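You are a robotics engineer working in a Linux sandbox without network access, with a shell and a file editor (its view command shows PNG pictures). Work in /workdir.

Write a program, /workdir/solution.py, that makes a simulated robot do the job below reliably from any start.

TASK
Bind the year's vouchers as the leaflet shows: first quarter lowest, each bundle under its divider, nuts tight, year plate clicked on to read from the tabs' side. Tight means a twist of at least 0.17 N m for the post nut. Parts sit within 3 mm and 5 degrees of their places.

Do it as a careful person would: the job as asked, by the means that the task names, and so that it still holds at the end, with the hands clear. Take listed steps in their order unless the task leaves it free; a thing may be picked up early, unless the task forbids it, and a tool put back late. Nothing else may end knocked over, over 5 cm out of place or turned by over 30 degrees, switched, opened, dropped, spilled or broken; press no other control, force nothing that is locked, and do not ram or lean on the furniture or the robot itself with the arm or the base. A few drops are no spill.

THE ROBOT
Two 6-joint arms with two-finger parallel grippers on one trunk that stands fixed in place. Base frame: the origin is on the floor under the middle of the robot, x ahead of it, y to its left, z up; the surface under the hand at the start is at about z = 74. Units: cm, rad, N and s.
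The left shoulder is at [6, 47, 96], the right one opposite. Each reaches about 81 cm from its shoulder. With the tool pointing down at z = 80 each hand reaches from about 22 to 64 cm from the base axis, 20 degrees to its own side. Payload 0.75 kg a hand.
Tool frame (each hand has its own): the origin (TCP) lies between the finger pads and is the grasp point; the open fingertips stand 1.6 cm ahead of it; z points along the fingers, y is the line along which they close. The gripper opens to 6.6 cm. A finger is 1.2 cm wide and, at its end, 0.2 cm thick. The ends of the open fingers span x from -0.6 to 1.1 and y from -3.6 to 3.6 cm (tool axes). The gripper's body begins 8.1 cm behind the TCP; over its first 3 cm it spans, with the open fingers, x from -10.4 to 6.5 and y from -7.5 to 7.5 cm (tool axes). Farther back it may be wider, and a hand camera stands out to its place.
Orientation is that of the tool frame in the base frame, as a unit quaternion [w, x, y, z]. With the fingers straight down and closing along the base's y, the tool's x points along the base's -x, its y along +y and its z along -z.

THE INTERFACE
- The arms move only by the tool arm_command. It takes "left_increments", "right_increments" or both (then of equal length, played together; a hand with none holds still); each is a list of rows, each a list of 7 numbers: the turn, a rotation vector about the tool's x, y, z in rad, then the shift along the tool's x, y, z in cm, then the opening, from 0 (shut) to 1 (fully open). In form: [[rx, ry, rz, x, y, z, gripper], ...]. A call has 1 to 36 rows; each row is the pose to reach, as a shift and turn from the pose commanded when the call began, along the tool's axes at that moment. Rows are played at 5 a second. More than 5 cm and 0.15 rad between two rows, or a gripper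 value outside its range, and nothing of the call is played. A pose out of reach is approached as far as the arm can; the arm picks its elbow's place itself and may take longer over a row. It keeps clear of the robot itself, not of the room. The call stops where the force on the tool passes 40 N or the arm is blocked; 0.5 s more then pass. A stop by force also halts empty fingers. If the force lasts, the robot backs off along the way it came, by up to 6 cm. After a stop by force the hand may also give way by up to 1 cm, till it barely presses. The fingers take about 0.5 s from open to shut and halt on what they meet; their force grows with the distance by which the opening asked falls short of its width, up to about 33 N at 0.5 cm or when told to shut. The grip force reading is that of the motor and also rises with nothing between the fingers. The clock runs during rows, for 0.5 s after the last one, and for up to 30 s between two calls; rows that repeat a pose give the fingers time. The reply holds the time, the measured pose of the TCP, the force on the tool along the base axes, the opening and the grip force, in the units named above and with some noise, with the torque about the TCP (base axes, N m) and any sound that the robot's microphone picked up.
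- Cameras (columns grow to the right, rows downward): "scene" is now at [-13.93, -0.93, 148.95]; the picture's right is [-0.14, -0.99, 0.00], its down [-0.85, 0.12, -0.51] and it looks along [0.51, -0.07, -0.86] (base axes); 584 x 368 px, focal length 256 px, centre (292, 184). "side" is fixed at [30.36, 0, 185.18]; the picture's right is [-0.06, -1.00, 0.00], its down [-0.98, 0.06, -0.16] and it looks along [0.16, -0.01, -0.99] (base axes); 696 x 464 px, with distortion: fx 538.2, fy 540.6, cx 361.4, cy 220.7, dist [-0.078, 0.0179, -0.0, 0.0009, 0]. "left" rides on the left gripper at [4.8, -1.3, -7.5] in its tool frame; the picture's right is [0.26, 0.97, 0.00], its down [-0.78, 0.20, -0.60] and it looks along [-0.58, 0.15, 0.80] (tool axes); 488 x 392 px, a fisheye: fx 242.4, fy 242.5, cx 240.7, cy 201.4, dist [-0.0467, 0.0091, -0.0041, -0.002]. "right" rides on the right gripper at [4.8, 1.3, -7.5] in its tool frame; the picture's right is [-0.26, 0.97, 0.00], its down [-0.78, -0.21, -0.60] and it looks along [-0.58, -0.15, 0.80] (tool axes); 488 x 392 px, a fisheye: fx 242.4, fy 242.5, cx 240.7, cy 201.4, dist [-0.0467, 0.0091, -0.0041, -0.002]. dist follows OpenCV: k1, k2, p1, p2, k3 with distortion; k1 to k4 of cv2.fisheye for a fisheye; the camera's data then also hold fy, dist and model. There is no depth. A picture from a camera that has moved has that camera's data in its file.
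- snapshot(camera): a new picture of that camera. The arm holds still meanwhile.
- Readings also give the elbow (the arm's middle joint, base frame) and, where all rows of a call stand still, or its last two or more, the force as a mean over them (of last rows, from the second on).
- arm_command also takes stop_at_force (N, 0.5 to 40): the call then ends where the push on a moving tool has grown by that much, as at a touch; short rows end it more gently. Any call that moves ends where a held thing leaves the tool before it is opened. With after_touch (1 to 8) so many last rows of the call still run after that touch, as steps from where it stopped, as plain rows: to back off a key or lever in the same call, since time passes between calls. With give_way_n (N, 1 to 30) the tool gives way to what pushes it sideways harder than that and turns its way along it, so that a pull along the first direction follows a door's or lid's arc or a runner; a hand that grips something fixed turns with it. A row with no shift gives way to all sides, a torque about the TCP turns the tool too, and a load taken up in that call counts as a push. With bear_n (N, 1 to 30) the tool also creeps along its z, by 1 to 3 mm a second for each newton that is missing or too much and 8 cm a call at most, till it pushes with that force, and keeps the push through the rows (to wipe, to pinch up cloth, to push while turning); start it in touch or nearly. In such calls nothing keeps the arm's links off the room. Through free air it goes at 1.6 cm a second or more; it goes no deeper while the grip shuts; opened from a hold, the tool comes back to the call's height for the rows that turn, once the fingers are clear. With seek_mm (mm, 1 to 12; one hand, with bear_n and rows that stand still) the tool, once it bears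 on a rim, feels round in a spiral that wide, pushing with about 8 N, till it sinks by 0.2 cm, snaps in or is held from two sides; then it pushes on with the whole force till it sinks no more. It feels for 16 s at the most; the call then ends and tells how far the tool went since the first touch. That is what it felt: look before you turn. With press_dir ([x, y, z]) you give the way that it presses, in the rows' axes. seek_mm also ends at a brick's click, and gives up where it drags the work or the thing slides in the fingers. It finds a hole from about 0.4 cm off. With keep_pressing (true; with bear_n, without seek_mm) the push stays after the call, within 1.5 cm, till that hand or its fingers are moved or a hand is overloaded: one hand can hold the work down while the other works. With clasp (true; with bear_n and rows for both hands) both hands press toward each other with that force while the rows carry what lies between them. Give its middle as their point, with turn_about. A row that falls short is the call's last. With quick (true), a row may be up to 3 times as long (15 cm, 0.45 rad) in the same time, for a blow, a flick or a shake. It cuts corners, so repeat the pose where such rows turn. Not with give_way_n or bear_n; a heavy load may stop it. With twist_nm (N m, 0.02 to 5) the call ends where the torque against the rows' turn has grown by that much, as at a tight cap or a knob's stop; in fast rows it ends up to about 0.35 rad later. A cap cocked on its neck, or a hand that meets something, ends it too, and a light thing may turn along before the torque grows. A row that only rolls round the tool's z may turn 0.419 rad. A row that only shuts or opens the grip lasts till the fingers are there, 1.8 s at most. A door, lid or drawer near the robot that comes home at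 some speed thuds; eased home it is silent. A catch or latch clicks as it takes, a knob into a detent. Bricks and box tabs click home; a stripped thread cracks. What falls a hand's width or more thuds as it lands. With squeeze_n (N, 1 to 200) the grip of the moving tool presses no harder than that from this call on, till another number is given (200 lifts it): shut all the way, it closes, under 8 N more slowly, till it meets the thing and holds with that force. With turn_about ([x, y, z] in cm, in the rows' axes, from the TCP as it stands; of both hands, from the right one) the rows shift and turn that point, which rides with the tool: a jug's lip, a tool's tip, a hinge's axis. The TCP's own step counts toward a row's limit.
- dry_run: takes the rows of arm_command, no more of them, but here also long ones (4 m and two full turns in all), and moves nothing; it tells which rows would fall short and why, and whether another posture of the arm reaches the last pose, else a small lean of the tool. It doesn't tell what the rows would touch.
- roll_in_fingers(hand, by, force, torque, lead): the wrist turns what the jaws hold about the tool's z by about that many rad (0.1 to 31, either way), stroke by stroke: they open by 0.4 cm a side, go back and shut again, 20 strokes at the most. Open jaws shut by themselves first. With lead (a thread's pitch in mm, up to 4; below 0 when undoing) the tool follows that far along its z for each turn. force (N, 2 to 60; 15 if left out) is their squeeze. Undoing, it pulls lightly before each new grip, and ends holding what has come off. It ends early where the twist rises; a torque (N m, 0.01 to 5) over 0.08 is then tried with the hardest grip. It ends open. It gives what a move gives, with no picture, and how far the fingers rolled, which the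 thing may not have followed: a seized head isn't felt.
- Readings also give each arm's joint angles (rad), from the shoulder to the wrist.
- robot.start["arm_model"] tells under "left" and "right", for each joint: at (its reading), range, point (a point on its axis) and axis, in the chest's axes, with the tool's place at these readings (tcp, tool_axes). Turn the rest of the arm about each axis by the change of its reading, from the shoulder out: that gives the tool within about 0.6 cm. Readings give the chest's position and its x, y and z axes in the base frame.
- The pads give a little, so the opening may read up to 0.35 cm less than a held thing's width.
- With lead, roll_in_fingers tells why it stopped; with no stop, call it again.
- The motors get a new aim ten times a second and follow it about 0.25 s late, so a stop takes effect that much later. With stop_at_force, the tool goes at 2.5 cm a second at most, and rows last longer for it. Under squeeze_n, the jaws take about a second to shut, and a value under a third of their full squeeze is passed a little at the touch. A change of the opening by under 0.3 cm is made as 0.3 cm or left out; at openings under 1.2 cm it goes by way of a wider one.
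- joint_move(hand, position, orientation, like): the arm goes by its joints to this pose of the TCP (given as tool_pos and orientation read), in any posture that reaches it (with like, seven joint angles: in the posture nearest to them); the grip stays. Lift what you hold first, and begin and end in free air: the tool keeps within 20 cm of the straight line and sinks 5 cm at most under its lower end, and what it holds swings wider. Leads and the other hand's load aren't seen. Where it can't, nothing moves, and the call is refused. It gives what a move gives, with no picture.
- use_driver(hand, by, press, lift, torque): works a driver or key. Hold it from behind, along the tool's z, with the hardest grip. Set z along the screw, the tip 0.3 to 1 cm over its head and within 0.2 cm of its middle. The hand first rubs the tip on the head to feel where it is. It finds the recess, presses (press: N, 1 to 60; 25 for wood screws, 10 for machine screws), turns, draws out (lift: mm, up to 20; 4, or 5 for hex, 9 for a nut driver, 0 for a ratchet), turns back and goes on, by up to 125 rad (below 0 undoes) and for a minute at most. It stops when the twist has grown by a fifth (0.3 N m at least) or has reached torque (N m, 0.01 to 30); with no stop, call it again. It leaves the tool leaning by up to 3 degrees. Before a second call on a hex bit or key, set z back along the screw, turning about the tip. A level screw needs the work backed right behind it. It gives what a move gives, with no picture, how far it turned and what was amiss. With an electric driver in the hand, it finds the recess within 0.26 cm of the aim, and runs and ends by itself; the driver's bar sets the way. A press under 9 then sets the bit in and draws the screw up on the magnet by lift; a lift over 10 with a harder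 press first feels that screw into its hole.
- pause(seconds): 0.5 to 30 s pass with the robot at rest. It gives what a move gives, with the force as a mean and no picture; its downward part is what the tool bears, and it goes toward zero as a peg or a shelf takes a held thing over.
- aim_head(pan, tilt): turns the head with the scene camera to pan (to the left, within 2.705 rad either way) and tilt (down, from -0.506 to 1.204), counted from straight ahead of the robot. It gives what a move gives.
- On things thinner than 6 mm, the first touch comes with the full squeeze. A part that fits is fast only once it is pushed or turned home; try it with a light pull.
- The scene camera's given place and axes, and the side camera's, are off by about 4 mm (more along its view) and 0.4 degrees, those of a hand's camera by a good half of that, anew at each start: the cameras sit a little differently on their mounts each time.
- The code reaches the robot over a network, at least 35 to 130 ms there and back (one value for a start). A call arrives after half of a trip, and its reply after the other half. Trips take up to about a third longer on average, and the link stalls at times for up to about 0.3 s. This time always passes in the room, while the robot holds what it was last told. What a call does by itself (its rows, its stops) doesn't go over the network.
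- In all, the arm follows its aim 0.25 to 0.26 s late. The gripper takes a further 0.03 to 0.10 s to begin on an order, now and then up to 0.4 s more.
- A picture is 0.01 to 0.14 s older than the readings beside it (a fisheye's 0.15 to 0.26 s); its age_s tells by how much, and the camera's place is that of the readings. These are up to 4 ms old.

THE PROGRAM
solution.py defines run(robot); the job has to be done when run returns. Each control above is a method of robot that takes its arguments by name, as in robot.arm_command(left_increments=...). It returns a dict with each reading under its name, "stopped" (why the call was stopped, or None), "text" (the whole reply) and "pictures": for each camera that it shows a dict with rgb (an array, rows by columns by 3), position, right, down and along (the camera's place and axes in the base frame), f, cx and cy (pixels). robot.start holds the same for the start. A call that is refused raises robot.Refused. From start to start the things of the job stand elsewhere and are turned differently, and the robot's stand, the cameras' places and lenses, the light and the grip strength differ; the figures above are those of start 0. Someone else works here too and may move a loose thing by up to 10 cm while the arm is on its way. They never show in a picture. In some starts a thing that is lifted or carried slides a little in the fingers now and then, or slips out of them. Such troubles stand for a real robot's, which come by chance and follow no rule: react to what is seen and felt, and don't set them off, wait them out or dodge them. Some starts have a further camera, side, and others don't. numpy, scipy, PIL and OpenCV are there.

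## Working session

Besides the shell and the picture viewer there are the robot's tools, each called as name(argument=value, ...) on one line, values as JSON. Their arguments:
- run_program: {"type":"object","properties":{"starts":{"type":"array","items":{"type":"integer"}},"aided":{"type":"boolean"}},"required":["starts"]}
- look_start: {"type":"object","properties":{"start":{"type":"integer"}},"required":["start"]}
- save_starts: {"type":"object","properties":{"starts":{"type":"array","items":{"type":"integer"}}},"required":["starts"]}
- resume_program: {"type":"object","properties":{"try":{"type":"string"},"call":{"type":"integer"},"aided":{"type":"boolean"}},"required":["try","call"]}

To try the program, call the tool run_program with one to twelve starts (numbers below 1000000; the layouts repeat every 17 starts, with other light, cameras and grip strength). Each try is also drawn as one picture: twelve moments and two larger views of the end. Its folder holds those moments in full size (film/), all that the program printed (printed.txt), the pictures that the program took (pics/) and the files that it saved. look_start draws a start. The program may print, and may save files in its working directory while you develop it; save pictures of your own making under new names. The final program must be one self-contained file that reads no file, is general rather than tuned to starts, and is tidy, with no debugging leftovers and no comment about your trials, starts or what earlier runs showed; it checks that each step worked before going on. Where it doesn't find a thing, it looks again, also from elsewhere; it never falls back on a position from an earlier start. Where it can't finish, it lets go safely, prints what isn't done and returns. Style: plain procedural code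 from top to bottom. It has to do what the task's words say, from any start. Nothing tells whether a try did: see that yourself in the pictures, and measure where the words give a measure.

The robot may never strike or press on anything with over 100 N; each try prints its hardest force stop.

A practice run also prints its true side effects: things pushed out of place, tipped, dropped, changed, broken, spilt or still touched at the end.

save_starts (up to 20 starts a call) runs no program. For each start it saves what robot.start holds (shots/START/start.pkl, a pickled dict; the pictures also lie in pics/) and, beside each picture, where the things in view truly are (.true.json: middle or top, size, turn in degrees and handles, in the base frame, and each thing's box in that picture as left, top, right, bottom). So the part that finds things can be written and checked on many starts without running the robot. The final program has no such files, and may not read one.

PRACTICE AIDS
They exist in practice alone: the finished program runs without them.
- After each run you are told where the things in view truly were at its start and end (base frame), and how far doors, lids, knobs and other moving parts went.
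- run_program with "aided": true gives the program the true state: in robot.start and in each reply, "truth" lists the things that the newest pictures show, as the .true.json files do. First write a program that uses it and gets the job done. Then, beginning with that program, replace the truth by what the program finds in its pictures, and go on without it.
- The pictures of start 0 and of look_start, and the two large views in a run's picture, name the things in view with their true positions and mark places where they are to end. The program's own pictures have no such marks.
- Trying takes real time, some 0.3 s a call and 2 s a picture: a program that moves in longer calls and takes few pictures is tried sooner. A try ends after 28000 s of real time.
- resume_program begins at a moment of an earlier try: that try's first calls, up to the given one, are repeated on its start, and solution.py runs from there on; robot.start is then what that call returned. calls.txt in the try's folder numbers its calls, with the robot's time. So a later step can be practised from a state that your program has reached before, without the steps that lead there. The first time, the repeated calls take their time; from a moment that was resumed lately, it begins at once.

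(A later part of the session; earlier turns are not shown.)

View /workdir/pics/m_side0.png

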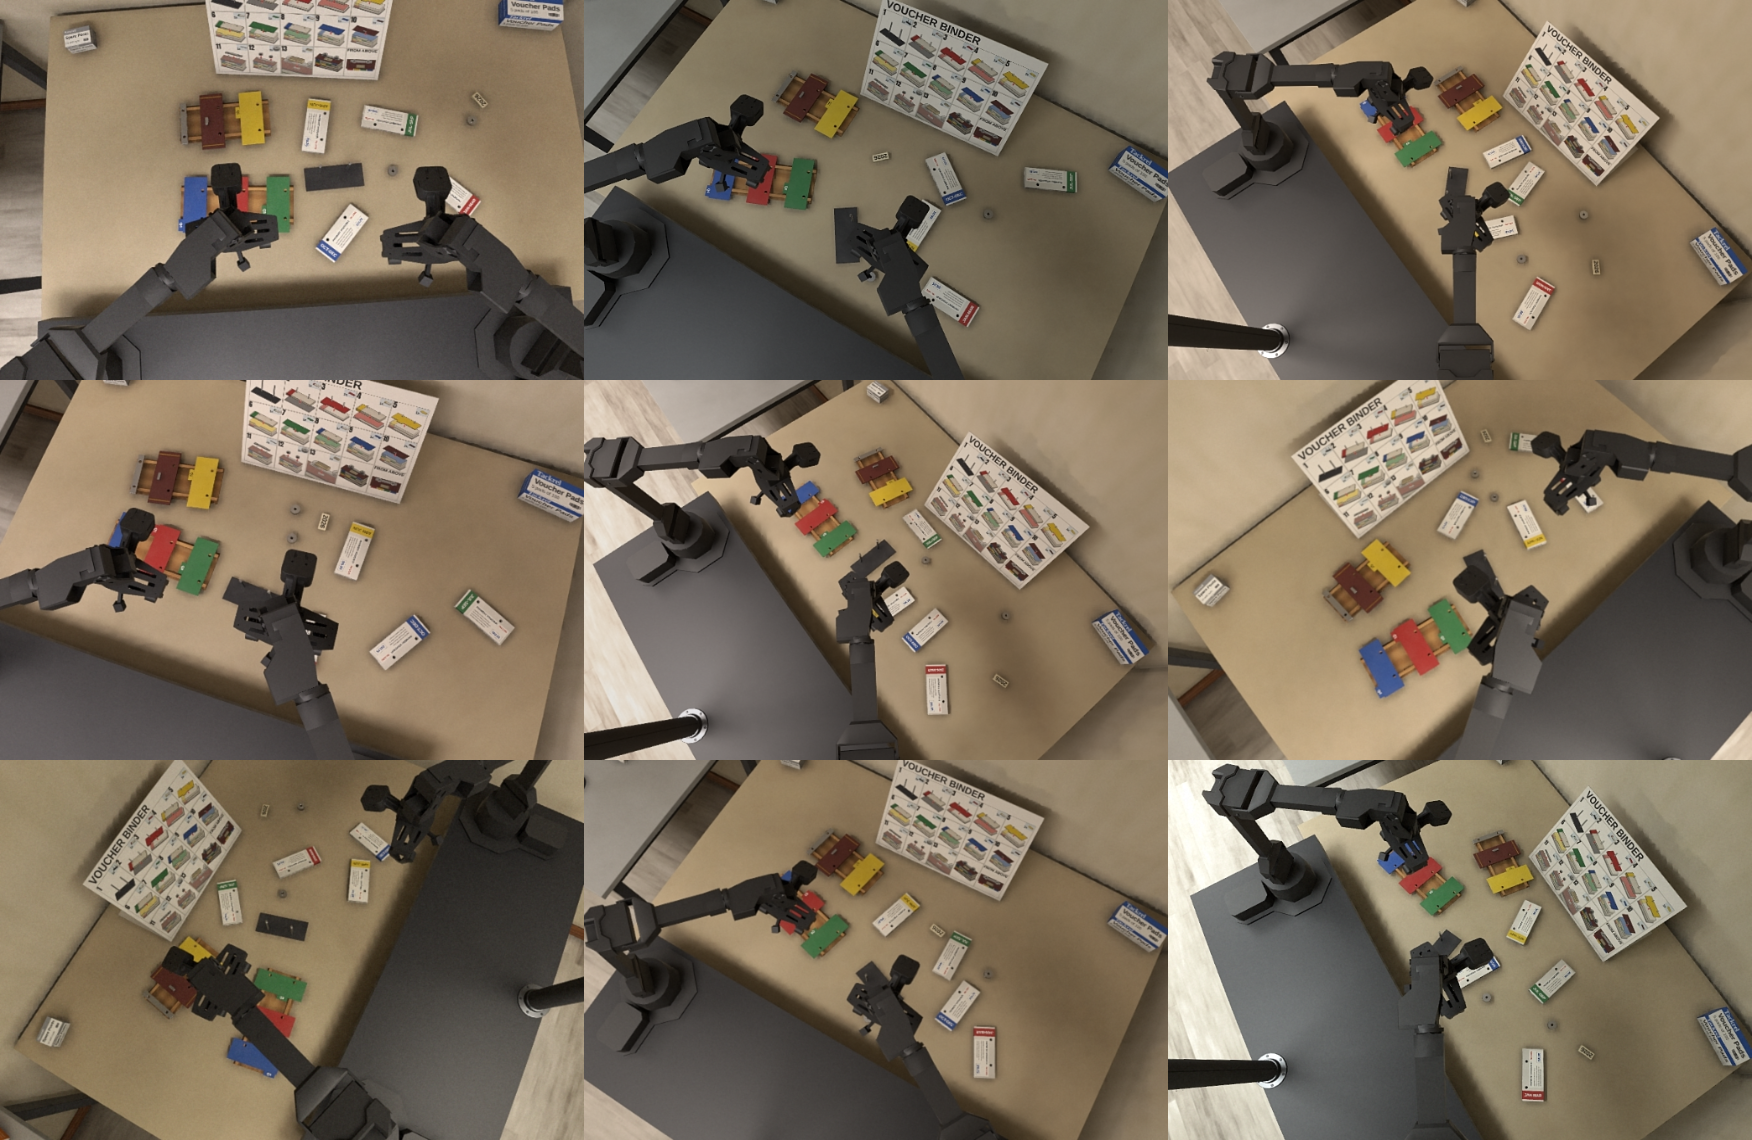

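View /workdir/pics/m_scene0.png

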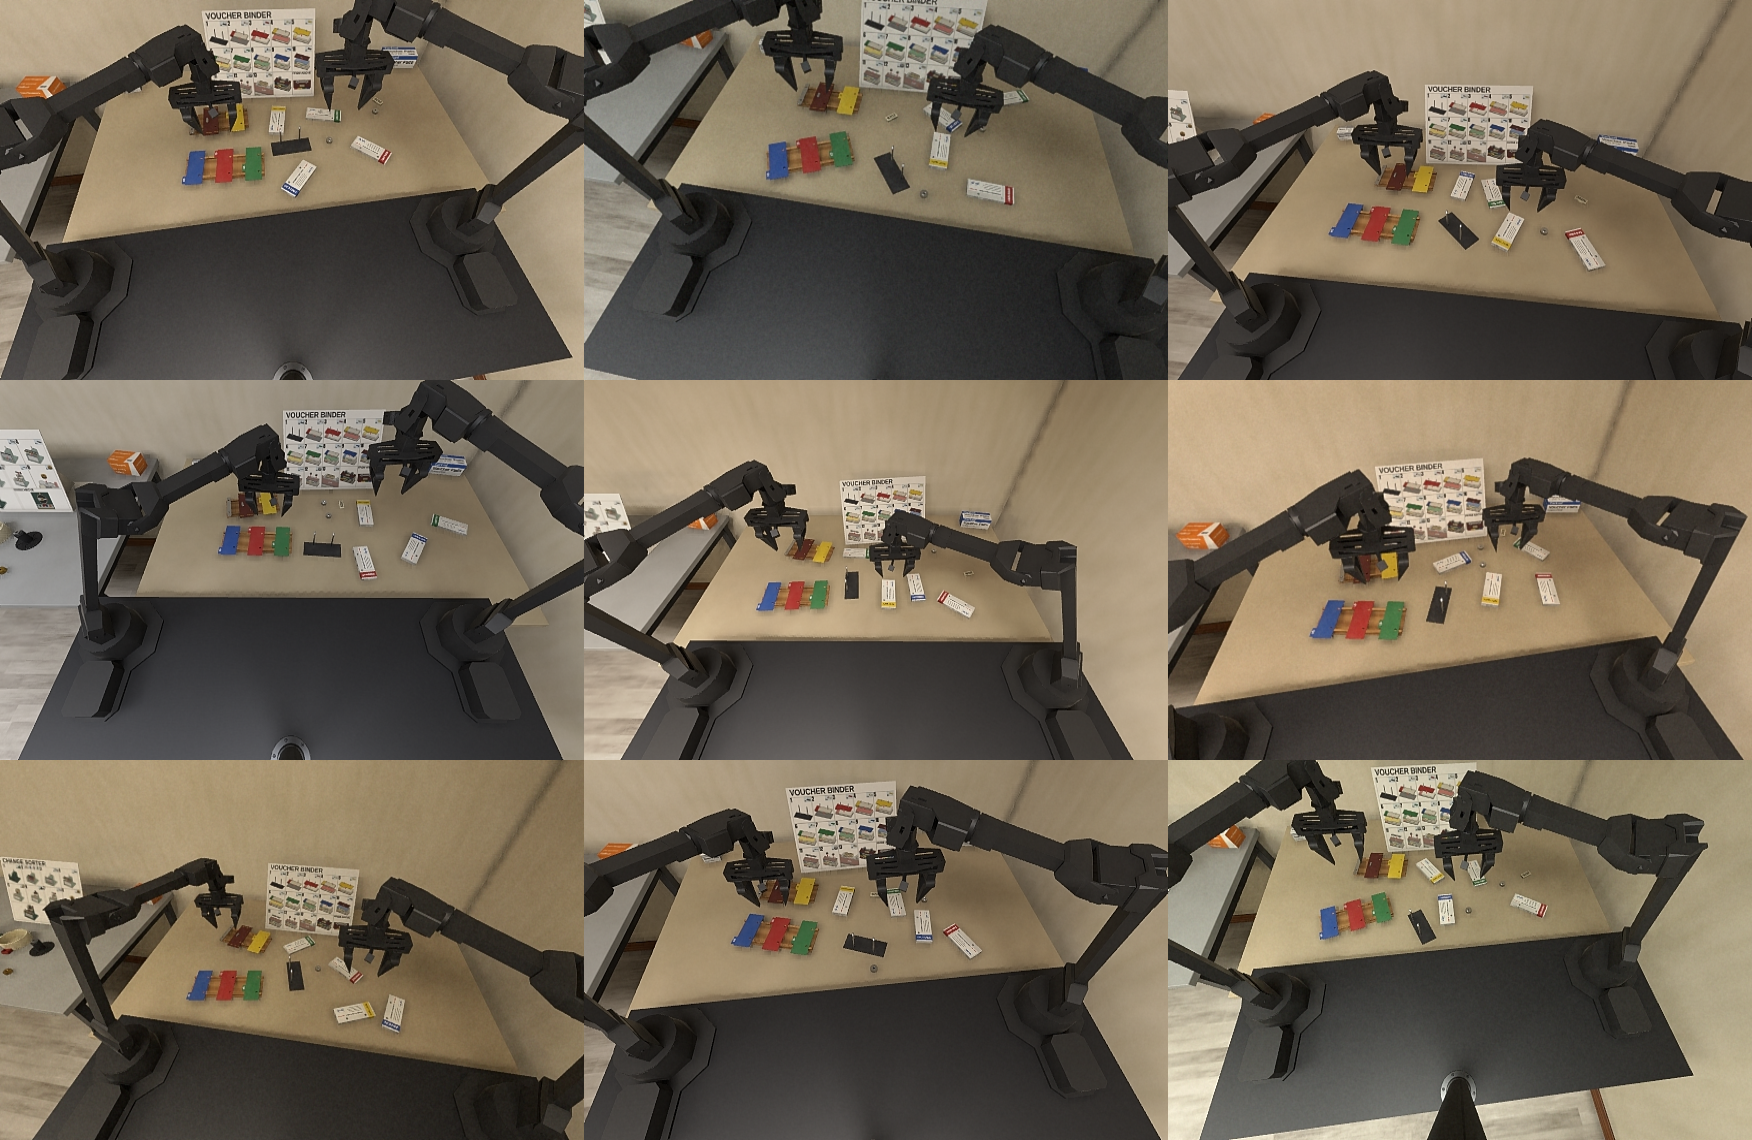

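```bash
cd /workdir; cat > lay.py <<'E'
import json,glob,pickle
import numpy as np
for s in range(10,17):
    T={}
    for f in sorted(glob.glob(f'shots/{s}/pics/*.true.json')):
        for t in json.load(open(f))['things']:
            T[(t['name'],tuple(t['centre']))]=t
    d=pickle.load(open(f'shots/{s}/start.pkl','rb'))
    print('== start',s,list(d['pictures']),d['left_tool_pos'],d['right_tool_pos'], 'f', d['pictures']['scene']['f'], d['pictures']['scene']['position'], d['pictures']['left']['f'])
    print('; '.join('%s %.0f %.0f %.0f'%(t['name'][:9],t['centre'][0],t['centre'][1],t['yaw']) for k,t in sorted(T.items())))
E
python3 lay.py; python3 -c "
import pickle
for s in range(17):
    d=pickle.load(open(f'shots/{s}/start.pkl','rb'))
    print(s,[(c,p['rgb'].shape[:2],p['f']) for c,p in d['pictures'].items()], d['pictures']['scene']['position'],d['pictures']['left']['dist'])
"
```

```text
== start 10 ['scene', 'right', 'left', 'side'] [40.77, 37.22, 107.15] [28.73, 1.34, 97.02] f 239.9 [-13.89   2.99 149.65] 242.4
binder ba 42 14 -15; binder co 66 48 -148; blue vouc 58 12 49; clamp bar 62 54 -148; first qua 38 37 172; fourth qu 39 47 172; green vou 60 -3 -153; long card 38 37 -98; post nut 43 -6 -67; post nut 50 -20 -20; red vouch 28 -16 30; second qu 71 40 -148; short car 68 45 -58; third qua 36 27 172; year plat 45 -0 -25; yellow vo 56 28 -177
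== start 11 ['scene', 'right', 'left', 'side'] [33.91, 9.59, 101.15] [32.06, -14.66, 100.98] f 231.6 [-13.94   0.64 148.91] 242.4
binder ba 38 -2 103; binder co 69 27 175; blue vouc 38 -17 -6; clamp bar 70 34 175; first qua 40 25 -177; fourth qu 40 35 -177; green vou 57 -2 172; long card 40 25 -87; post nut 40 -32 34; post nut 65 -39 97; red vouch 42 -45 1; second qu 69 18 175; third qua 41 15 -177; year plat 56 -14 120; yellow vo 66 -25 169
== start 12 ['scene', 'right', 'left', 'side'] [38.65, 36.33, 110.22] [34.86, -4.43, 97.06] f 292.8 [-13.28   0.72 149.67] 242.4
binder ba 44 19 8; binder co 64 46 -179; blue vouc 45 -12 9; clamp bar 64 54 -179; first qua 43 42 174; fourth qu 44 52 174; green vou 65 8 -131; long card 43 41 -96; post nut 51 -27 -47; post nut 68 -28 51; red vouch 32 -13 86; second qu 64 37 -179; short car 64 43 -89; third qua 42 32 174; year plat 64 -12 -138; yellow vo 47 1 15
== start 13 ['scene', 'right', 'left', 'side'] [28.0, 7.07, 105.05] [31.09, -16.8, 110.17] f 267.7 [-12.56  -0.23 150.67] 242.4
binder ba 36 -12 -43; binder co 67 20 164; blue vouc 37 -31 -30; clamp bar 69 27 164; first qua 41 15 -168; fourth qu 39 25 -168; green vou 63 -40 14; long card 41 15 -78; post nut 51 -37 129; post nut 55 -27 152; red vouch 52 -52 -152; second qu 65 11 164; third qua 43 5 -168; year plat 74 -53 -46; yellow vo 65 -13 -70
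== start 14 ['scene', 'right', 'left', 'side'] [34.06, 9.09, 97.11] [35.53, -21.94, 106.1] f 241.3 [-13.77   0.18 149.06] 242.4
binder ba 39 -7 81; binder co 65 21 174; blue vouc 38 -28 6; clamp bar 66 28 174; first qua 46 17 -177; fourth qu 45 27 -177; green vou 60 -2 1; long card 46 17 -87; post nut 45 -41 142; post nut 62 -32 -54; red vouch 66 -44 24; second qu 64 12 174; short car 65 18 -96; third qua 46 7 -177; year plat 49 -30 -59; yellow vo 63 -14 160
== start 15 ['scene', 'right', 'left', 'side'] [32.94, 12.79, 105.37] [37.53, -18.15, 99.34] f 300.5 [-13.49  -0.94 149.45] 242.4
binder ba 42 -3 -43; binder co 65 40 -177; blue vouc 49 -17 -1; clamp bar 64 47 -177; first qua 44 28 163; fourth qu 47 38 163; green vou 66 6 -145; long card 43 28 -107; post nut 32 -7 -102; post nut 57 -42 31; red vouch 43 -27 -3; second qu 65 30 -177; third qua 40 19 163; year plat 70 -31 102; yellow vo 68 -16 64
== start 16 ['scene', 'right', 'left', 'side'] [33.91, 9.7, 97.12] [30.26, -18.26, 109.69] f 244.4 [-13.78  -0.75 149.09] 242.4
binder ba 40 -9 163; binder co 67 28 -176; blue vouc 58 -2 -178; clamp bar 66 36 -176; first qua 40 22 171; fourth qu 42 32 171; green vou 66 -18 -49; long card 40 22 -99; post nut 28 -14 127; post nut 50 -46 61; red vouch 35 -43 -86; second qu 67 19 -176; short car 67 25 -86; third qua 38 12 171; year plat 54 -34 -98; yellow vo 50 -23 -144
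0 [('scene', (368, 584), 256.4), ('right', (392, 488), 242.4), ('left', (392, 488), 242.4), ('side', (464, 696), 538.2)] [-13.93  -0.93 148.95] [-0.0467  0.0091 -0.0041 -0.002 ]
1 [('scene', (368, 584), 281.3), ('right', (392, 488), 242.4), ('left', (392, 488), 242.4), ('side', (464, 696), 558.4)] [-13.96   1.15 148.97] [-0.0467  0.0091 -0.0041 -0.002 ]
2 [('scene', (368, 584), 278.6), ('right', (392, 488), 242.4), ('left', (392, 488), 242.4), ('side', (464, 696), 585.4)] [-12.56   0.84 150.75] [-0.0467  0.0091 -0.0041 -0.002 ]
3 [('scene', (368, 584), 238.6), ('right', (392, 488), 242.4), ('left', (392, 488), 242.4), ('side', (464, 696), 588.2)] [-1.3780e+01  8.0000e-02  1.4905e+02] [-0.0467  0.0091 -0.0041 -0.002 ]
4 [('scene', (368, 584), 218.4), ('right', (392, 488), 242.4), ('left', (392, 488), 242.4), ('side', (464, 696), 433.5)] [-1.2760e+01  7.0000e-02  1.5037e+02] [-0.0467  0.0091 -0.0041 -0.002 ]
5 [('scene', (368, 584), 277.2), ('right', (392, 488), 242.4), ('left', (392, 488), 242.4), ('side', (464, 696), 509.0)] [-12.68  -1.16 150.62] [-0.0467  0.0091 -0.0041 -0.002 ]
6 [('scene', (368, 584), 234.1), ('right', (392, 488), 242.4), ('left', (392, 488), 242.4), ('side', (464, 696), 462.6)] [-12.57   1.18 150.81] [-0.0467  0.0091 -0.0041 -0.002 ]
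7 [('scene', (368, 584), 258.0), ('right', (392, 488), 242.4), ('left', (392, 488), 242.4), ('side', (464, 696), 602.3)] [-13.67  -0.79 149.22] [-0.0467  0.0091 -0.0041 -0.002 ]
8 [('scene', (368, 584), 219.9), ('right', (392, 488), 242.4), ('left', (392, 488), 242.4), ('side', (464, 696), 450.5)] [-14.45  -0.69 148.44] [-0.0467  0.0091 -0.0041 -0.002 ]
9 [('scene', (368, 584), 219.2), ('right', (392, 488), 242.4), ('left', (392, 488), 242.4), ('side', (464, 696), 558.9)] [-14.06  -1.04 148.84] [-0.0467  0.0091 -0.0041 -0.002 ]
10 [('scene', (368, 584), 239.9), ('right', (392, 488), 242.4), ('left', (392, 488), 242.4), ('side', (464, 696), 458.3)] [-13.89   2.99 149.65] [-0.0467  0.0091 -0.0041 -0.002 ]
11 [('scene', (368, 584), 231.6), ('right', (392, 488), 242.4), ('left', (392, 488), 242.4), ('side', (464, 696), 485.0)] [-13.94   0.64 148.91] [-0.0467  0.0091 -0.0041 -0.002 ]
12 [('scene', (368, 584), 292.8), ('right', (392, 488), 242.4), ('left', (392, 488), 242.4), ('side', (464, 696), 552.1)] [-13.28   0.72 149.67] [-0.0467  0.0091 -0.0041 -0.002 ]
13 [('scene', (368, 584), 267.7), ('right', (392, 488), 242.4), ('left', (392, 488), 242.4), ('side', (464, 696), 511.9)] [-12.56  -0.23 150.67] [-0.0467  0.0091 -0.0041 -0.002 ]
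14 [('scene', (368, 584), 241.3), ('right', (392, 488), 242.4), ('left', (392, 488), 242.4), ('side', (464, 696), 511.7)] [-13.77   0.18 149.06] [-0.0467  0.0091 -0.0041 -0.002 ]
15 [('scene', (368, 584), 300.5), ('right', (392, 488), 242.4), ('left', (392, 488), 242.4), ('side', (464, 696), 500.6)] [-13.49  -0.94 149.45] [-0.0467  0.0091 -0.0041 -0.002 ]
16 [('scene', (368, 584), 244.4), ('right', (392, 488), 242.4), ('left', (392, 488), 242.4), ('side', (464, 696), 602.3)] [-13.78  -0.75 149.09] [-0.0467  0.0091 -0.0041 -0.002 ]
```

```bash
mkdir -p /workdir/dev; cd /workdir; cat > dev/geo.py <<'E'
import numpy as np, cv2
def ray(p,uv):
    uv=np.atleast_2d(np.array(uv,float))
    K=np.array([[p['f'],0,p['cx']],[0,p.get('fy',p['f']),p['cy']],[0,0,1]])
    if p.get('model')=='fisheye':
        n=cv2.fisheye.undistortPoints(uv[:,None],K,np.array(p['dist'],float))[:,0]
    else:
        n=cv2.undistortPoints(uv[:,None],K,np.array(p.get('dist',[0]*5),float))[:,0]
    R=np.array([p['right'],p['down'],p['along']]).T
    d=np.c_[n,np.ones(len(n))]@R.T
    return np.array(p['position']),d/np.linalg.norm(d,axis=1)[:,None]
def onz(p,uv,z):
    o,d=ray(p,uv); return o+d*((z-o[2])/d[:,2])[:,None]
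E
python3 -c "
import sys;sys.path.insert(0,'dev')
from geo import *
import pickle
d=pickle.load(open('shots/0/start.pkl','rb'))['pictures']
print(onz(d['side'],[(258,90),(452,92)],74))
print(onz(d['scene'],[(314,93)],74))
d=pickle.load(open('shots/1/start.pkl','rb'))['pictures']
print(onz(d['side'],[(330,120),(502,189)],74))
for z in (90,95,100):print(onz(d['side'],[(552,78)],z))
d=pickle.load(open('shots/0/start.pkl','rb'))['pictures']
for z in (95,100,105):print(onz(d['scene'],[(202,10),(315,9)],z))
"
```

```text
[[ 78.7809115   19.75700513  74.        ]
 [ 75.63298653 -22.70757466  74.        ]]
[[ 74.53040749 -22.67810286  74.        ]]
[[ 72.65203929  22.16430566  74.        ]
 [ 77.54250937 -20.72598699  74.        ]]
[[ 98.39099602 -18.33902     90.        ]]
[[ 94.8166276  -18.15206126  95.        ]]
[[ 91.24225918 -17.96510251 100.        ]]
[[105.84671212  20.0741789   95.        ]
 [100.30883916 -26.23052757  95.        ]]
[[ 94.74599737  18.12754508 100.        ]
 [ 89.72136565 -23.885715   100.        ]]
[[ 83.64528262  16.18091127 105.        ]
 [ 79.13389214 -21.54090244 105.        ]]
```

```bash
cd /workdir; cat > dev/x_base.py <<'E'
import numpy as np, cv2, pickle
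from scipy.spatial.transform import Rotation as Rot
np.set_printoptions(precision=2,suppress=True,linewidth=200)
def pose(r,h):
    q=r[h+'_orientation']
    return np.array(r[h+'_tool_pos'],float),Rot.from_quat([q[1],q[2],q[3],q[0]]).as_matrix()
def down(yaw=0,pitch=0):
    return Rot.from_euler('z',yaw,degrees=True).as_matrix()@Rot.from_euler('y',-pitch,degrees=True).as_matrix()@np.diag([-1.,1,-1])
S={}
def init(robot):
    S['robot']=robot; S['r']=robot.start
    for h in ('left','right'):
        S[h]=list(pose(robot.start,h))+[1.0]
def move(h,p,R=None,g=None,step=3.0,hold=1,**kw):
    p0,R0,g0=S[h]
    p=np.array(p,float); R=R0 if R is None else R; g=g0 if g is None else g
    rv=Rot.from_matrix(R0.T@R).as_rotvec(); d=R0.T@(p-p0)
    n=int(max(1,np.ceil(np.linalg.norm(d)/step),np.ceil(np.linalg.norm(rv)/0.13)))
    rows=[list(rv*(i+1)/n)+list(d*(i+1)/n)+[g] for i in range(n)]
    rows+= [rows[-1]]*hold
    r=getattr(S['robot'],'arm_command')(**{h+'_increments':[[float(v) for v in x] for x in rows]},**kw)
    S[h]=[p,R,g]; S['r']=r
    pm,Rm=pose(r,h)
    print(h,'t',r['time'],'cmd',p,'err',pm-p,np.degrees(Rot.from_matrix(Rm@R.T).as_rotvec()),'F',r[h+'_force'],'gap',r[h+'_finger_gap'],r['stopped'],list(r.get('pictures',{})))
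    return r
E
cat dev/x_base.py > solution.py; cat >> solution.py <<'E'
def run(robot):
    init(robot)
    print(robot.start.get('truth'))
    print([a for a in dir(robot) if not a.startswith('_')])
    move('right',[35,-40,100])
    for y in (10,-1,-12):
        for z in (97,88):
            r=move('left',[(70 if z>90 else 67),y,z-2],down(-8,35))
            r=robot.snapshot(camera='left')
    print(r['text']); print(r.keys())
    move('left',[50,10,95],down())
    for p in ([42,6,84],[42,16,84],[42,26,84],[62,26,84],[62,20,84],[62,11,84],[58,-5,84],[45,-9,88]):
        r=move('left',p,down())
        r=robot.snapshot(camera='left')
    move('left',[40,30,95],down())
    for p in ([48.8,-23.9,80],[66.5,-48.6,80],[42,-38,82],[62,-24,82],[34,-10,88]):
        move('right',[p[0],p[1],92],down())
        r=move('right',p,down())
        r=robot.snapshot(camera='right')
        move('right',[p[0],p[1],92],down())
    print(r['text'])
E
```

```text
(no output)
```

run_program(starts=[0], aided=true)

```text
start 0: the program ran to its end; ended at 60 s after 51 calls; force stops 0; side effects: none; picture: runs/003_start0/film.png
truly, at the start (base frame, cm): binder back middle [48.3, -9.2, 78.1], turned -88.0 degrees; red voucher bundle middle [42.3, -38.3, 74.5], turned 47.0 degrees; first quarter divider middle [42.8, 15.8, 75.3], turned 177.0 degrees; yellow voucher bundle middle [61.9, -5.7, 74.7], turned 169.0 degrees; second quarter divider middle [64.9, 11.1, 75.3], turned -178.0 degrees; green voucher bundle middle [62.1, -24.5, 74.5], turned 75.0 degrees; third quarter divider middle [42.2, 5.7, 75.3], turned 177.0 degrees; blue voucher bundle middle [34.0, -10.1, 74.6], turned -42.0 degrees; fourth quarter divider middle [43.4, 26.0, 75.3],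 turned 177.0 degrees; binder cover middle [64.7, 20.5, 75.6], turned -178.0 degrees; clamp bar middle [64.5, 27.7, 75.4], turned -178.0 degrees; post nut middle [60.9, -45.7, 74.6], turned -90.0 degrees; post nut middle [48.8, -23.9, 74.6], turned -176.0 degrees; year plate middle [66.5, -48.6, 74.4], turned 35.0 degrees; long card rest middle [42.7, 15.3, 74.6], turned -93.0 degrees; short card rest middle [64.8, 17.5, 74.6], turned -88.0 degrees
truly, at the end (base frame, cm): binder back middle [48.3, -9.2, 78.1], turned -88.0 degrees; red voucher bundle middle [42.3, -38.3, 74.5], turned 47.0 degrees; first quarter divider middle [42.8, 15.8, 75.3], turned 177.0 degrees; yellow voucher bundle middle [61.9, -5.7, 74.7], turned 169.0 degrees; second quarter divider middle [64.9, 11.1, 75.3], turned -178.0 degrees; green voucher bundle middle [62.1, -24.5, 74.5], turned 75.0 degrees; third quarter divider middle [42.2, 5.7, 75.3], turned 177.0 degrees; blue voucher bundle middle [34.0, -10.1, 74.6], turned -42.0 degrees; fourth quarter divider middle [43.4, 26.0, 75.3], turned 177.0 degrees; binder cover middle [64.7, 20.5, 75.6], turned -178.0 degrees; clamp bar middle [64.5, 27.7, 75.4], turned -178.0 degrees; post nut middle [60.9, -45.7, 74.6], turned -90.0 degrees; post nut middle [48.8, -23.9, 74.6], turned -176.0 degrees; year plate middle [66.5, -48.6, 74.4], turned 35.0 degrees; long card rest middle [42.7, 15.3, 74.6], turned -93.0 degrees
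cmd [42. 26. 84.] err [-19.9   11.87  -0.99] [ 0.46 11.25  2.3 ] F [3.8, -1.8, -1.6] gap 6.59 None []
left t 21.9 cmd [62. 26. 84.] err [-20.51  12.69  -4.79] [ 0.23 11.02  2.3 ] F [-4.3, 0.8, 0.8] gap 6.59 None []
left t 23.1 cmd [62. 20. 84.] err [-20.33  12.97  -4.87] [ 0.46 11.02  1.95] F [-3.9, 0.3, 0.6] gap 6.59 None []
left t 24.5 cmd [62. 11. 84.] err [-19.85  12.93  -4.93] [ 0.57 11.02  2.07] F [-3.3, 3.6, 0.2] gap 6.59 None []
left t 26.5 cmd [58. -5. 84.] err [-19.    12.86  -4.53] [ 0.92 10.91  1.95] F [-3.4, 4.0, 1.4] gap 6.59 None []
left t 28.3 cmd [45. -9. 88.] err [-17.67  12.35  -3.22] [ 1.84 11.25  2.07] F [3.2, -6.0, -1.8] gap 6.59 None []
left t 31.9 cmd [40. 30. 95.] err [-17.82  11.68  -0.81] [ 0.23 11.02  2.3 ] F [2.6, -0.8, 0.9] gap 6.59 None []
right t 34.3 cmd [ 48.8 -23.9  92. ] err [-0.11 -0.22  0.16] [0. 0. 0.] F [-3.7, -2.9, -0.6] gap 6.59 None []
right t 35.8 cmd [ 48.8 -23.9  80. ] err [0.33 0.16 0.49] [ 0.23 -0.34 -0.11] F [0.9, -0.1, 1.4] gap 6.59 None []
right t 37.4 cmd [ 48.8 -23.9  92. ] err [-0.27 -0.07 -1.41] [-0.69  1.38  0.  ] F [0.2, 0.4, -3.0] gap 6.59 None []
right t 40.1 cmd [ 66.5 -48.6  92. ] err [-2.12  2.94 -0.35] [ 0.57  0.23 -0.34] F [-3.6, -0.5, 1.5] gap 6.59 None []
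right t 41.6 cmd [ 66.5 -48.6  80. ] err [-2.16  2.92  0.25] [ 0.57 -0.11 -0.46] F [1.5, -0.9, 1.4] gap 6.59 None []
right t 43.2 cmd [ 66.5 -48.6  92. ] err [-2.36  2.98 -0.24] [ 0.57  0.34 -0.23] F [-7.6, 0.4, -0.9] gap 6.59 None []
right t 45.8 cmd [ 42. -38.  92.] err [-2.1   2.91 -0.4 ] [ 0.23  0.8  -0.11] F [5.0, 1.6, -1.0] gap 6.59 None []
right t 47.4 cmd [ 42. -38.  82.] err [-2.1   2.98  0.39] [ 0.46 -0.34 -0.23] F [0.5, 0.1, 1.7] gap 6.59 None []
right t 49.0 cmd [ 42. -38.  92.] err [-2.48  2.97 -0.8 ] [0.23 1.15 0.  ] F [0.8, 0.4, -3.4] gap 6.59 None []
right t 51.4 cmd [ 62. -24.  92.] err [-3.37  2.26  0.04] [ 0.46  0.23 -0.11] F [-3.7, -1.8, 0.8] gap 6.59 None []
right t 53.0 cmd [ 62. -24.  82.] err [-3.39  2.3  -0.26] [ 0.23  0.57 -0.34] F [1.3, 0.0, 0.3] gap 6.59 None []
right t 54.6 cmd [ 62. -24.  92.] err [-3.39  2.35 -0.14] [0.23 0.34 0.  ] F [-2.0, -0.5, 1.3] gap 6.59 None []
right t 57.6 cmd [ 34. -10.  92.] err [-3.27  2.31 -1.01] [-0.92  0.46  0.  ] F [2.9, 4.8, -1.0] gap 6.59 None []
right t 58.8 cmd [ 34. -10.  88.] err [-3.13  2.46  0.23] [ 0.46 -0.34  0.  ] F [0.0, 0.6, 1.3] gap 6.59 None []
right t 60.0 cmd [ 34. -10.  92.] err [-3.44  2.   -1.24] [-1.15  0.57  0.  ] F [0.4, 0.0, -2.7] gap 6.59 None []
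taken
```

```bash
cd /workdir/runs/003_start0; ls . pics | head -60; cut -c1-260 printed.txt | head -40; head -c 1500 calls.txt
```

```text
.:
calls.txt
film
film.png
pics
printed.txt
solution.py

pics:
000_left.json
000_left.png
000_right.json
000_right.png
000_scene.json
000_scene.png
000_side.json
000_side.png
003_left.json
003_left.png
006_left.json
006_left.png
008_left.json
008_left.png
010_left.json
010_left.png
012_left.json
012_left.png
015_left.json
015_left.png
018_left.json
018_left.png
021_left.json
021_left.png
023_left.json
023_left.png
025_left.json
025_left.png
028_left.json
028_left.png
030_left.json
030_left.png
032_left.json
032_left.png
035_left.json
035_left.png
040_right.json
040_right.png
045_right.json
045_right.png
050_right.json
050_right.png
055_right.json
055_right.png
060_right.json
060_right.png
[{'name': 'binder back', 'centre': [48.3, -9.2, 78.1], 'size': [14.6, 6.0, 8.2], 'yaw': -88.0, 'tilt': 0, 'foot_top_z': [74.0, 82.2]}, {'name': 'red voucher bundle', 'centre': [42.3, -38.3, 74.5], 'size': [14.0, 5.7, 1.1], 'yaw': 47.0, 'tilt': 0, 'foot_top_z':
['Refused', 'start']
right t 2.4 cmd [ 35. -40. 100.] err [0.06 0.12 0.18] [ 0.57  0.23 -0.12] F [2.1, 0.0, 0.4] gap 6.59 None []
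left t 4.8 cmd [70. 10. 95.] err [-11.67   0.31   2.81] [ 0.44 11.76  2.31] F [-4.0, 2.2, -2.1] gap 6.59 None []
left t 6.4 cmd [67. 10. 86.] err [-13.25   0.52   1.86] [ 1.5  12.74  2.61] F [7.0, -5.6, -1.3] gap 6.59 None []
left t 7.8 cmd [70. -1. 95.] err [-13.97   6.49  -2.12] [ 0.95 11.75  2.6 ] F [-3.2, 3.9, 0.6] gap 6.59 None []
left t 9.4 cmd [67. -1. 86.] err [-15.87   6.51  -2.7 ] [ 1.82 12.61  2.72] F [6.4, -6.3, -2.2] gap 6.59 None []
left t 10.4 cmd [ 70. -12.  95.] err [-16.66  13.24  -6.98] [ 0.73 11.29  2.42] F [-2.6, 2.4, 0.6] gap 6.59 None []
left t 12.0 cmd [ 67. -12.  86.] err [-18.83  13.64  -8.38] [ 2.1  12.59  2.57] F [6.2, -8.2, -3.2] gap 6.59 None []
taken
dict_keys(['stopped', 'text', 'taken', 'truth', 'pictures'])
left t 14.8 cmd [50. 10. 95.] err [-17.28  12.25  -3.61] [ 0.8  11.36  2.3 ] F [3.9, -3.3, -1.8] gap 6.59 None []
left t 16.5 cmd [42.  6. 84.] err [-18.98  12.14  -0.97] [ 0.57 10.67  2.06] F [0.6, -1.3, 2.5] gap 6.59 None []
left t 18.1 cmd [42. 16. 84.] err [-19.53  11.98  -1.39] [ 1.03 11.48  2.41] F [3.0, -2.9, -2.3] gap 6.59 None []
left t 19.7 cmd [42. 26. 84.] err [-19.9   11.87  -0.99] [ 0.46 11.25  2.3 ] F [3.8, -1.8, -1.6] gap 6.59 None []
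left t 21.9 cmd [62. 26. 84.] err [-20.51  12.69  -4.79] [ 0.23 11.02  2.3 ] F [-4.3, 0.8, 0.8] gap 6.59 None []
left t 23.1 cmd [62. 20. 84.] err [-20.33  12.97  -4.87] [ 0.46 11.02  1.95] F [-3.9, 0.3, 0.6] gap 6.59 None []
left t 24.5 cmd [62. 11. 84.] err [-19.85  12.93  -4.93] [ 0.57 11.02  2.07] F [-3.3, 3.6, 0.2] gap 6.59 None []
left t 26.5 cmd [58. -5. 84.] err [-19.    12.86  -4.53] [ 0.92 10.91  1.95] F [-3.4, 4.0, 1.4] gap 6.59 None []
left t 28.3 cmd [45. -9. 88.] err [-17.67  12.35  -3.22] [ 1.84 11.25  2.07] F [3.2, -6.0, -1.8] gap 6.59 None []
left t 31.9 cmd [40. 30. 95.] err [-17.82  11.68  -0.81] [ 0.23 11.02  2.3 ] F [2.6, -0.8, 0.9] gap 6.59 None []
right t 34.3 cmd [ 48.8 -23.9  92. ] err [-0.11 -0.22  0.16] [0. 0. 0.] F [-3.7, -2.9, -0.6] gap 6.59 None []
right t 35.8 cmd [ 48.8 -23.9  80. ] err [0.33 0.16 0.49] [ 0.23 -0.34 -0.11] F [0.9, -0.1, 1.4] gap 6.59 None []
right t 37.4 cmd [ 48.8 -23.9  92. ] err [-0.27 -0.07 -1.41] [-0.69  1.38  0.  ] F [0.2, 0.4, -3.0] gap 6.59 None []
right t 40.1 cmd [ 66.5 -48.6  92. ] err [-2.12  2.94 -0.35] [ 0.57  0.23 -0.34] F [-3.6, -0.5, 1.5] gap 6.59 None []
right t 41.6 cmd [ 66.5 -48.6  80. ] err [-2.16  2.92  0.25] [ 0.57 -0.11 -0.46] F [1.5, -0.9, 1.4] gap 6.59 None []
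right t 43.2 cmd [ 66.5 -48.6  92. ] err [-2.36  2.98 -0.24] [ 0.57  0.34 -0.23] F [-7.6, 0.4, -0.9] gap 6.59 None []
right t 45.8 cmd [ 42. -38.  92.] err [-2.1   2.91 -0.4 ] [ 0.23  0.8  -0.11] F [5.0, 1.6, -1.0] gap 6.59 None []
right t 47.4 cmd [ 42. -38.  82.] err [-2.1   2.98  0.39] [ 0.46 -0.34 -0.23] F [0.5, 0.1, 1.7] gap 6.59 None []
right t 49.0 cmd [ 42. -38.  92.] err [-2.48  2.97 -0.8 ] [0.23 1.15 0.  ] F [0.8, 0.4, -3.4] gap 6.59 None []
right t 51.4 cmd [ 62. -24.  92.] err [-3.37  2.26  0.04] [ 0.46  0.23 -0.11] F [-3.7, -1.8, 0.8] gap 6.59 None []
right t 53.0 cmd [ 62. -24.  82.] err [-3.39  2.3  -0.26] [ 0.23  0.57 -0.34] F [1.3, 0.0, 0.3] gap 6.59 None []
right t 54.6 cmd [ 62. -24.  92.] err [-3.39  2.35 -0.14] [0.23 0.34 0.  ] F [-2.0, -0.5, 1.3] gap 6.59 None []
right t 57.6 cmd [ 34. -10.  92.] err [-3.27  2.31 -1.01] [-0.92  0.46  0.  ] F [2.9, 4.8, -1.0] gap 6.59 None []
right t 58.8 cmd [ 34. -10.  88.] err [-3.13  2.46  0.23] [ 0.46 -0.34  0.  ] F [0.0, 0.6, 1.3] gap 6.59 None []
right t 60.0 cmd [ 34. -10.  92.] err [-3.44  2.   -1.24] [-1.15  0.57  0.  ] F [0.4, 0.0, -2.7] gap 6.59 None []
taken
1 2.4 s arm_command
2 4.8 s arm_command
3 4.8 s snapshot
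4 6.4 s arm_command
5 6.4 s snapshot
6 7.8 s arm_command
7 7.8 s snapshot
8 9.4 s arm_command
9 9.4 s snapshot
10 10.4 s arm_command
11 10.4 s snapshot
12 12.0 s arm_command
13 12.0 s snapshot
14 14.8 s arm_command
15 16.5 s arm_command
16 16.6 s snapshot
17 18.1 s arm_command
18 18.2 s snapshot
19 19.7 s arm_command
20 19.8 s snapshot
21 21.9 s arm_command
22 22.0 s snapshot
23 23.1 s arm_command
24 23.2 s snapshot
25 24.5 s arm_command
26 24.6 s snapshot
27 26.5 s arm_command
28 26.6 s snapshot
29 28.3 s arm_command
30 28.4 s snapshot
31 31.9 s arm_command
32 34.3 s arm_command
33 35.8 s arm_command
34 35.9 s snapshot
35 37.4 s arm_command
36 40.1 s arm_command
37 41.6 s arm_command
38 41.7 s snapshot
39 43.2 s arm_command
40 45.8 s arm_command
41 47.4 s arm_command
42 47.4 s snapshot
43 49.0 s arm_command
44 51.4 s arm_command
45 53.0 s arm_command
46 53.0 s snapshot
47 54.6 s arm_command
48 57.6 s arm_command
49 58.8 s arm_command
50 58.8 s snapshot
51 60.0 s arm_command
```

View /workdir/runs/003_start0/film.png

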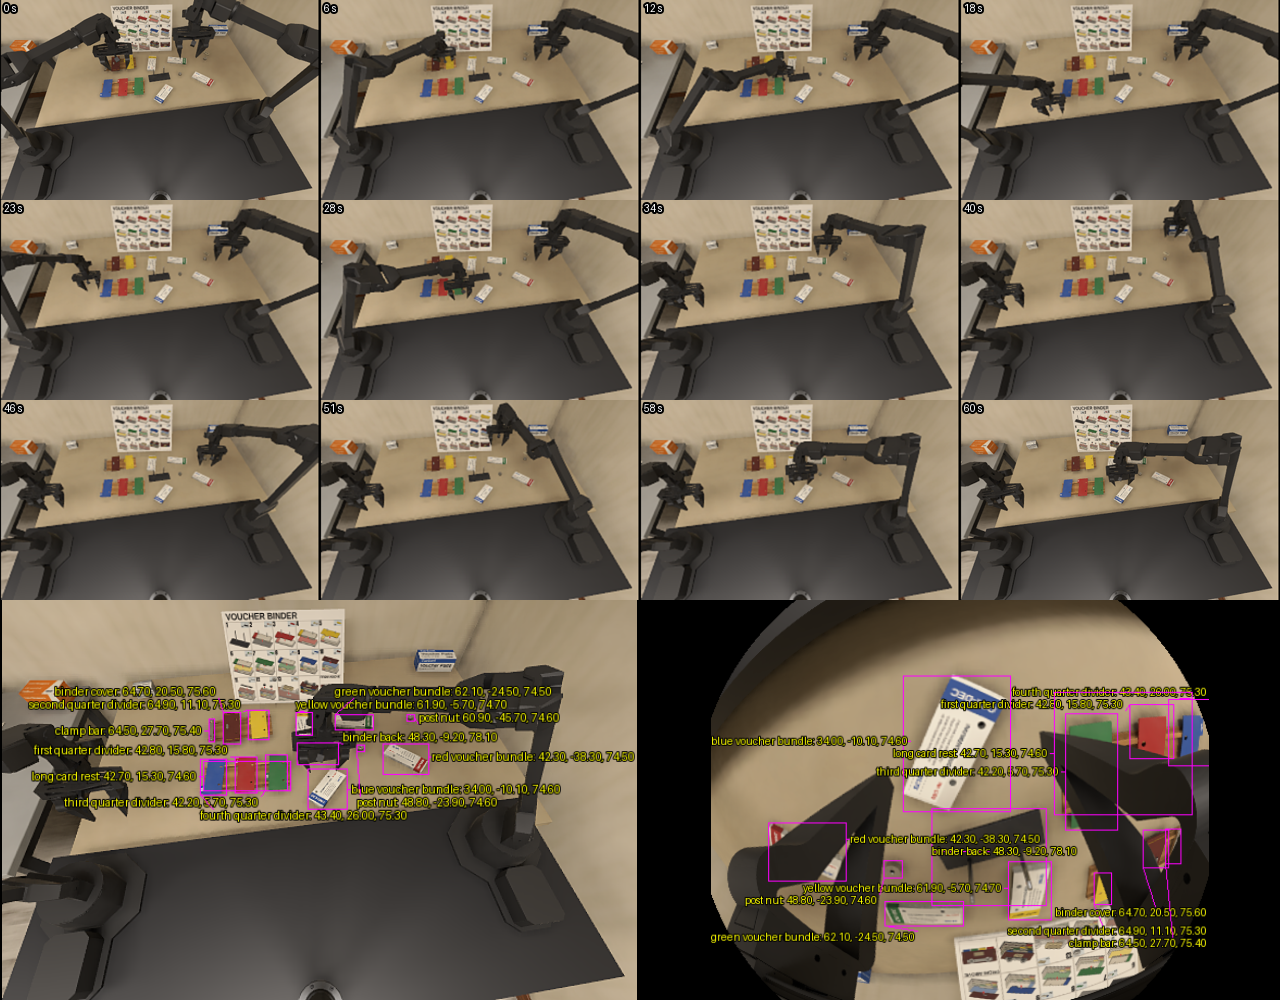

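```bash
cd /workdir; cat > dev/mont.py <<'E'
import sys,cv2,numpy as np
# mont.py out cols scale files...
out,cols,sc=sys.argv[1],int(sys.argv[2]),float(sys.argv[3])
ims=[]
for f in sys.argv[4:]:
    im=cv2.imread(f)
    if 'left' in f.split('/')[-1] or 'right' in f.split('/')[-1]: im=im[::-1,::-1].copy()
    im=cv2.resize(im,None,fx=sc,fy=sc,interpolation=cv2.INTER_CUBIC if sc>1 else cv2.INTER_AREA)
    cv2.putText(im,f.split('/')[-1][:-4],(3,14),0,0.5,(0,255,255),1)
    ims.append(im)
h=max(i.shape[0] for i in ims); w=max(i.shape[1] for i in ims)
ims=[cv2.copyMakeBorder(i,0,h-i.shape[0],0,w-i.shape[1],0) for i in ims]
while len(ims)%cols: ims.append(np.zeros_like(ims[0]))
cv2.imwrite(out,np.vstack([np.hstack(ims[i:i+cols]) for i in range(0,len(ims),cols)]))
E
P=runs/003_start0/pics; python3 dev/mont.py pics/a.png 2 1.8 $P/003_left.png $P/006_left.png $P/040_right.png $P/045_right.png
```

```text
(no output)
```

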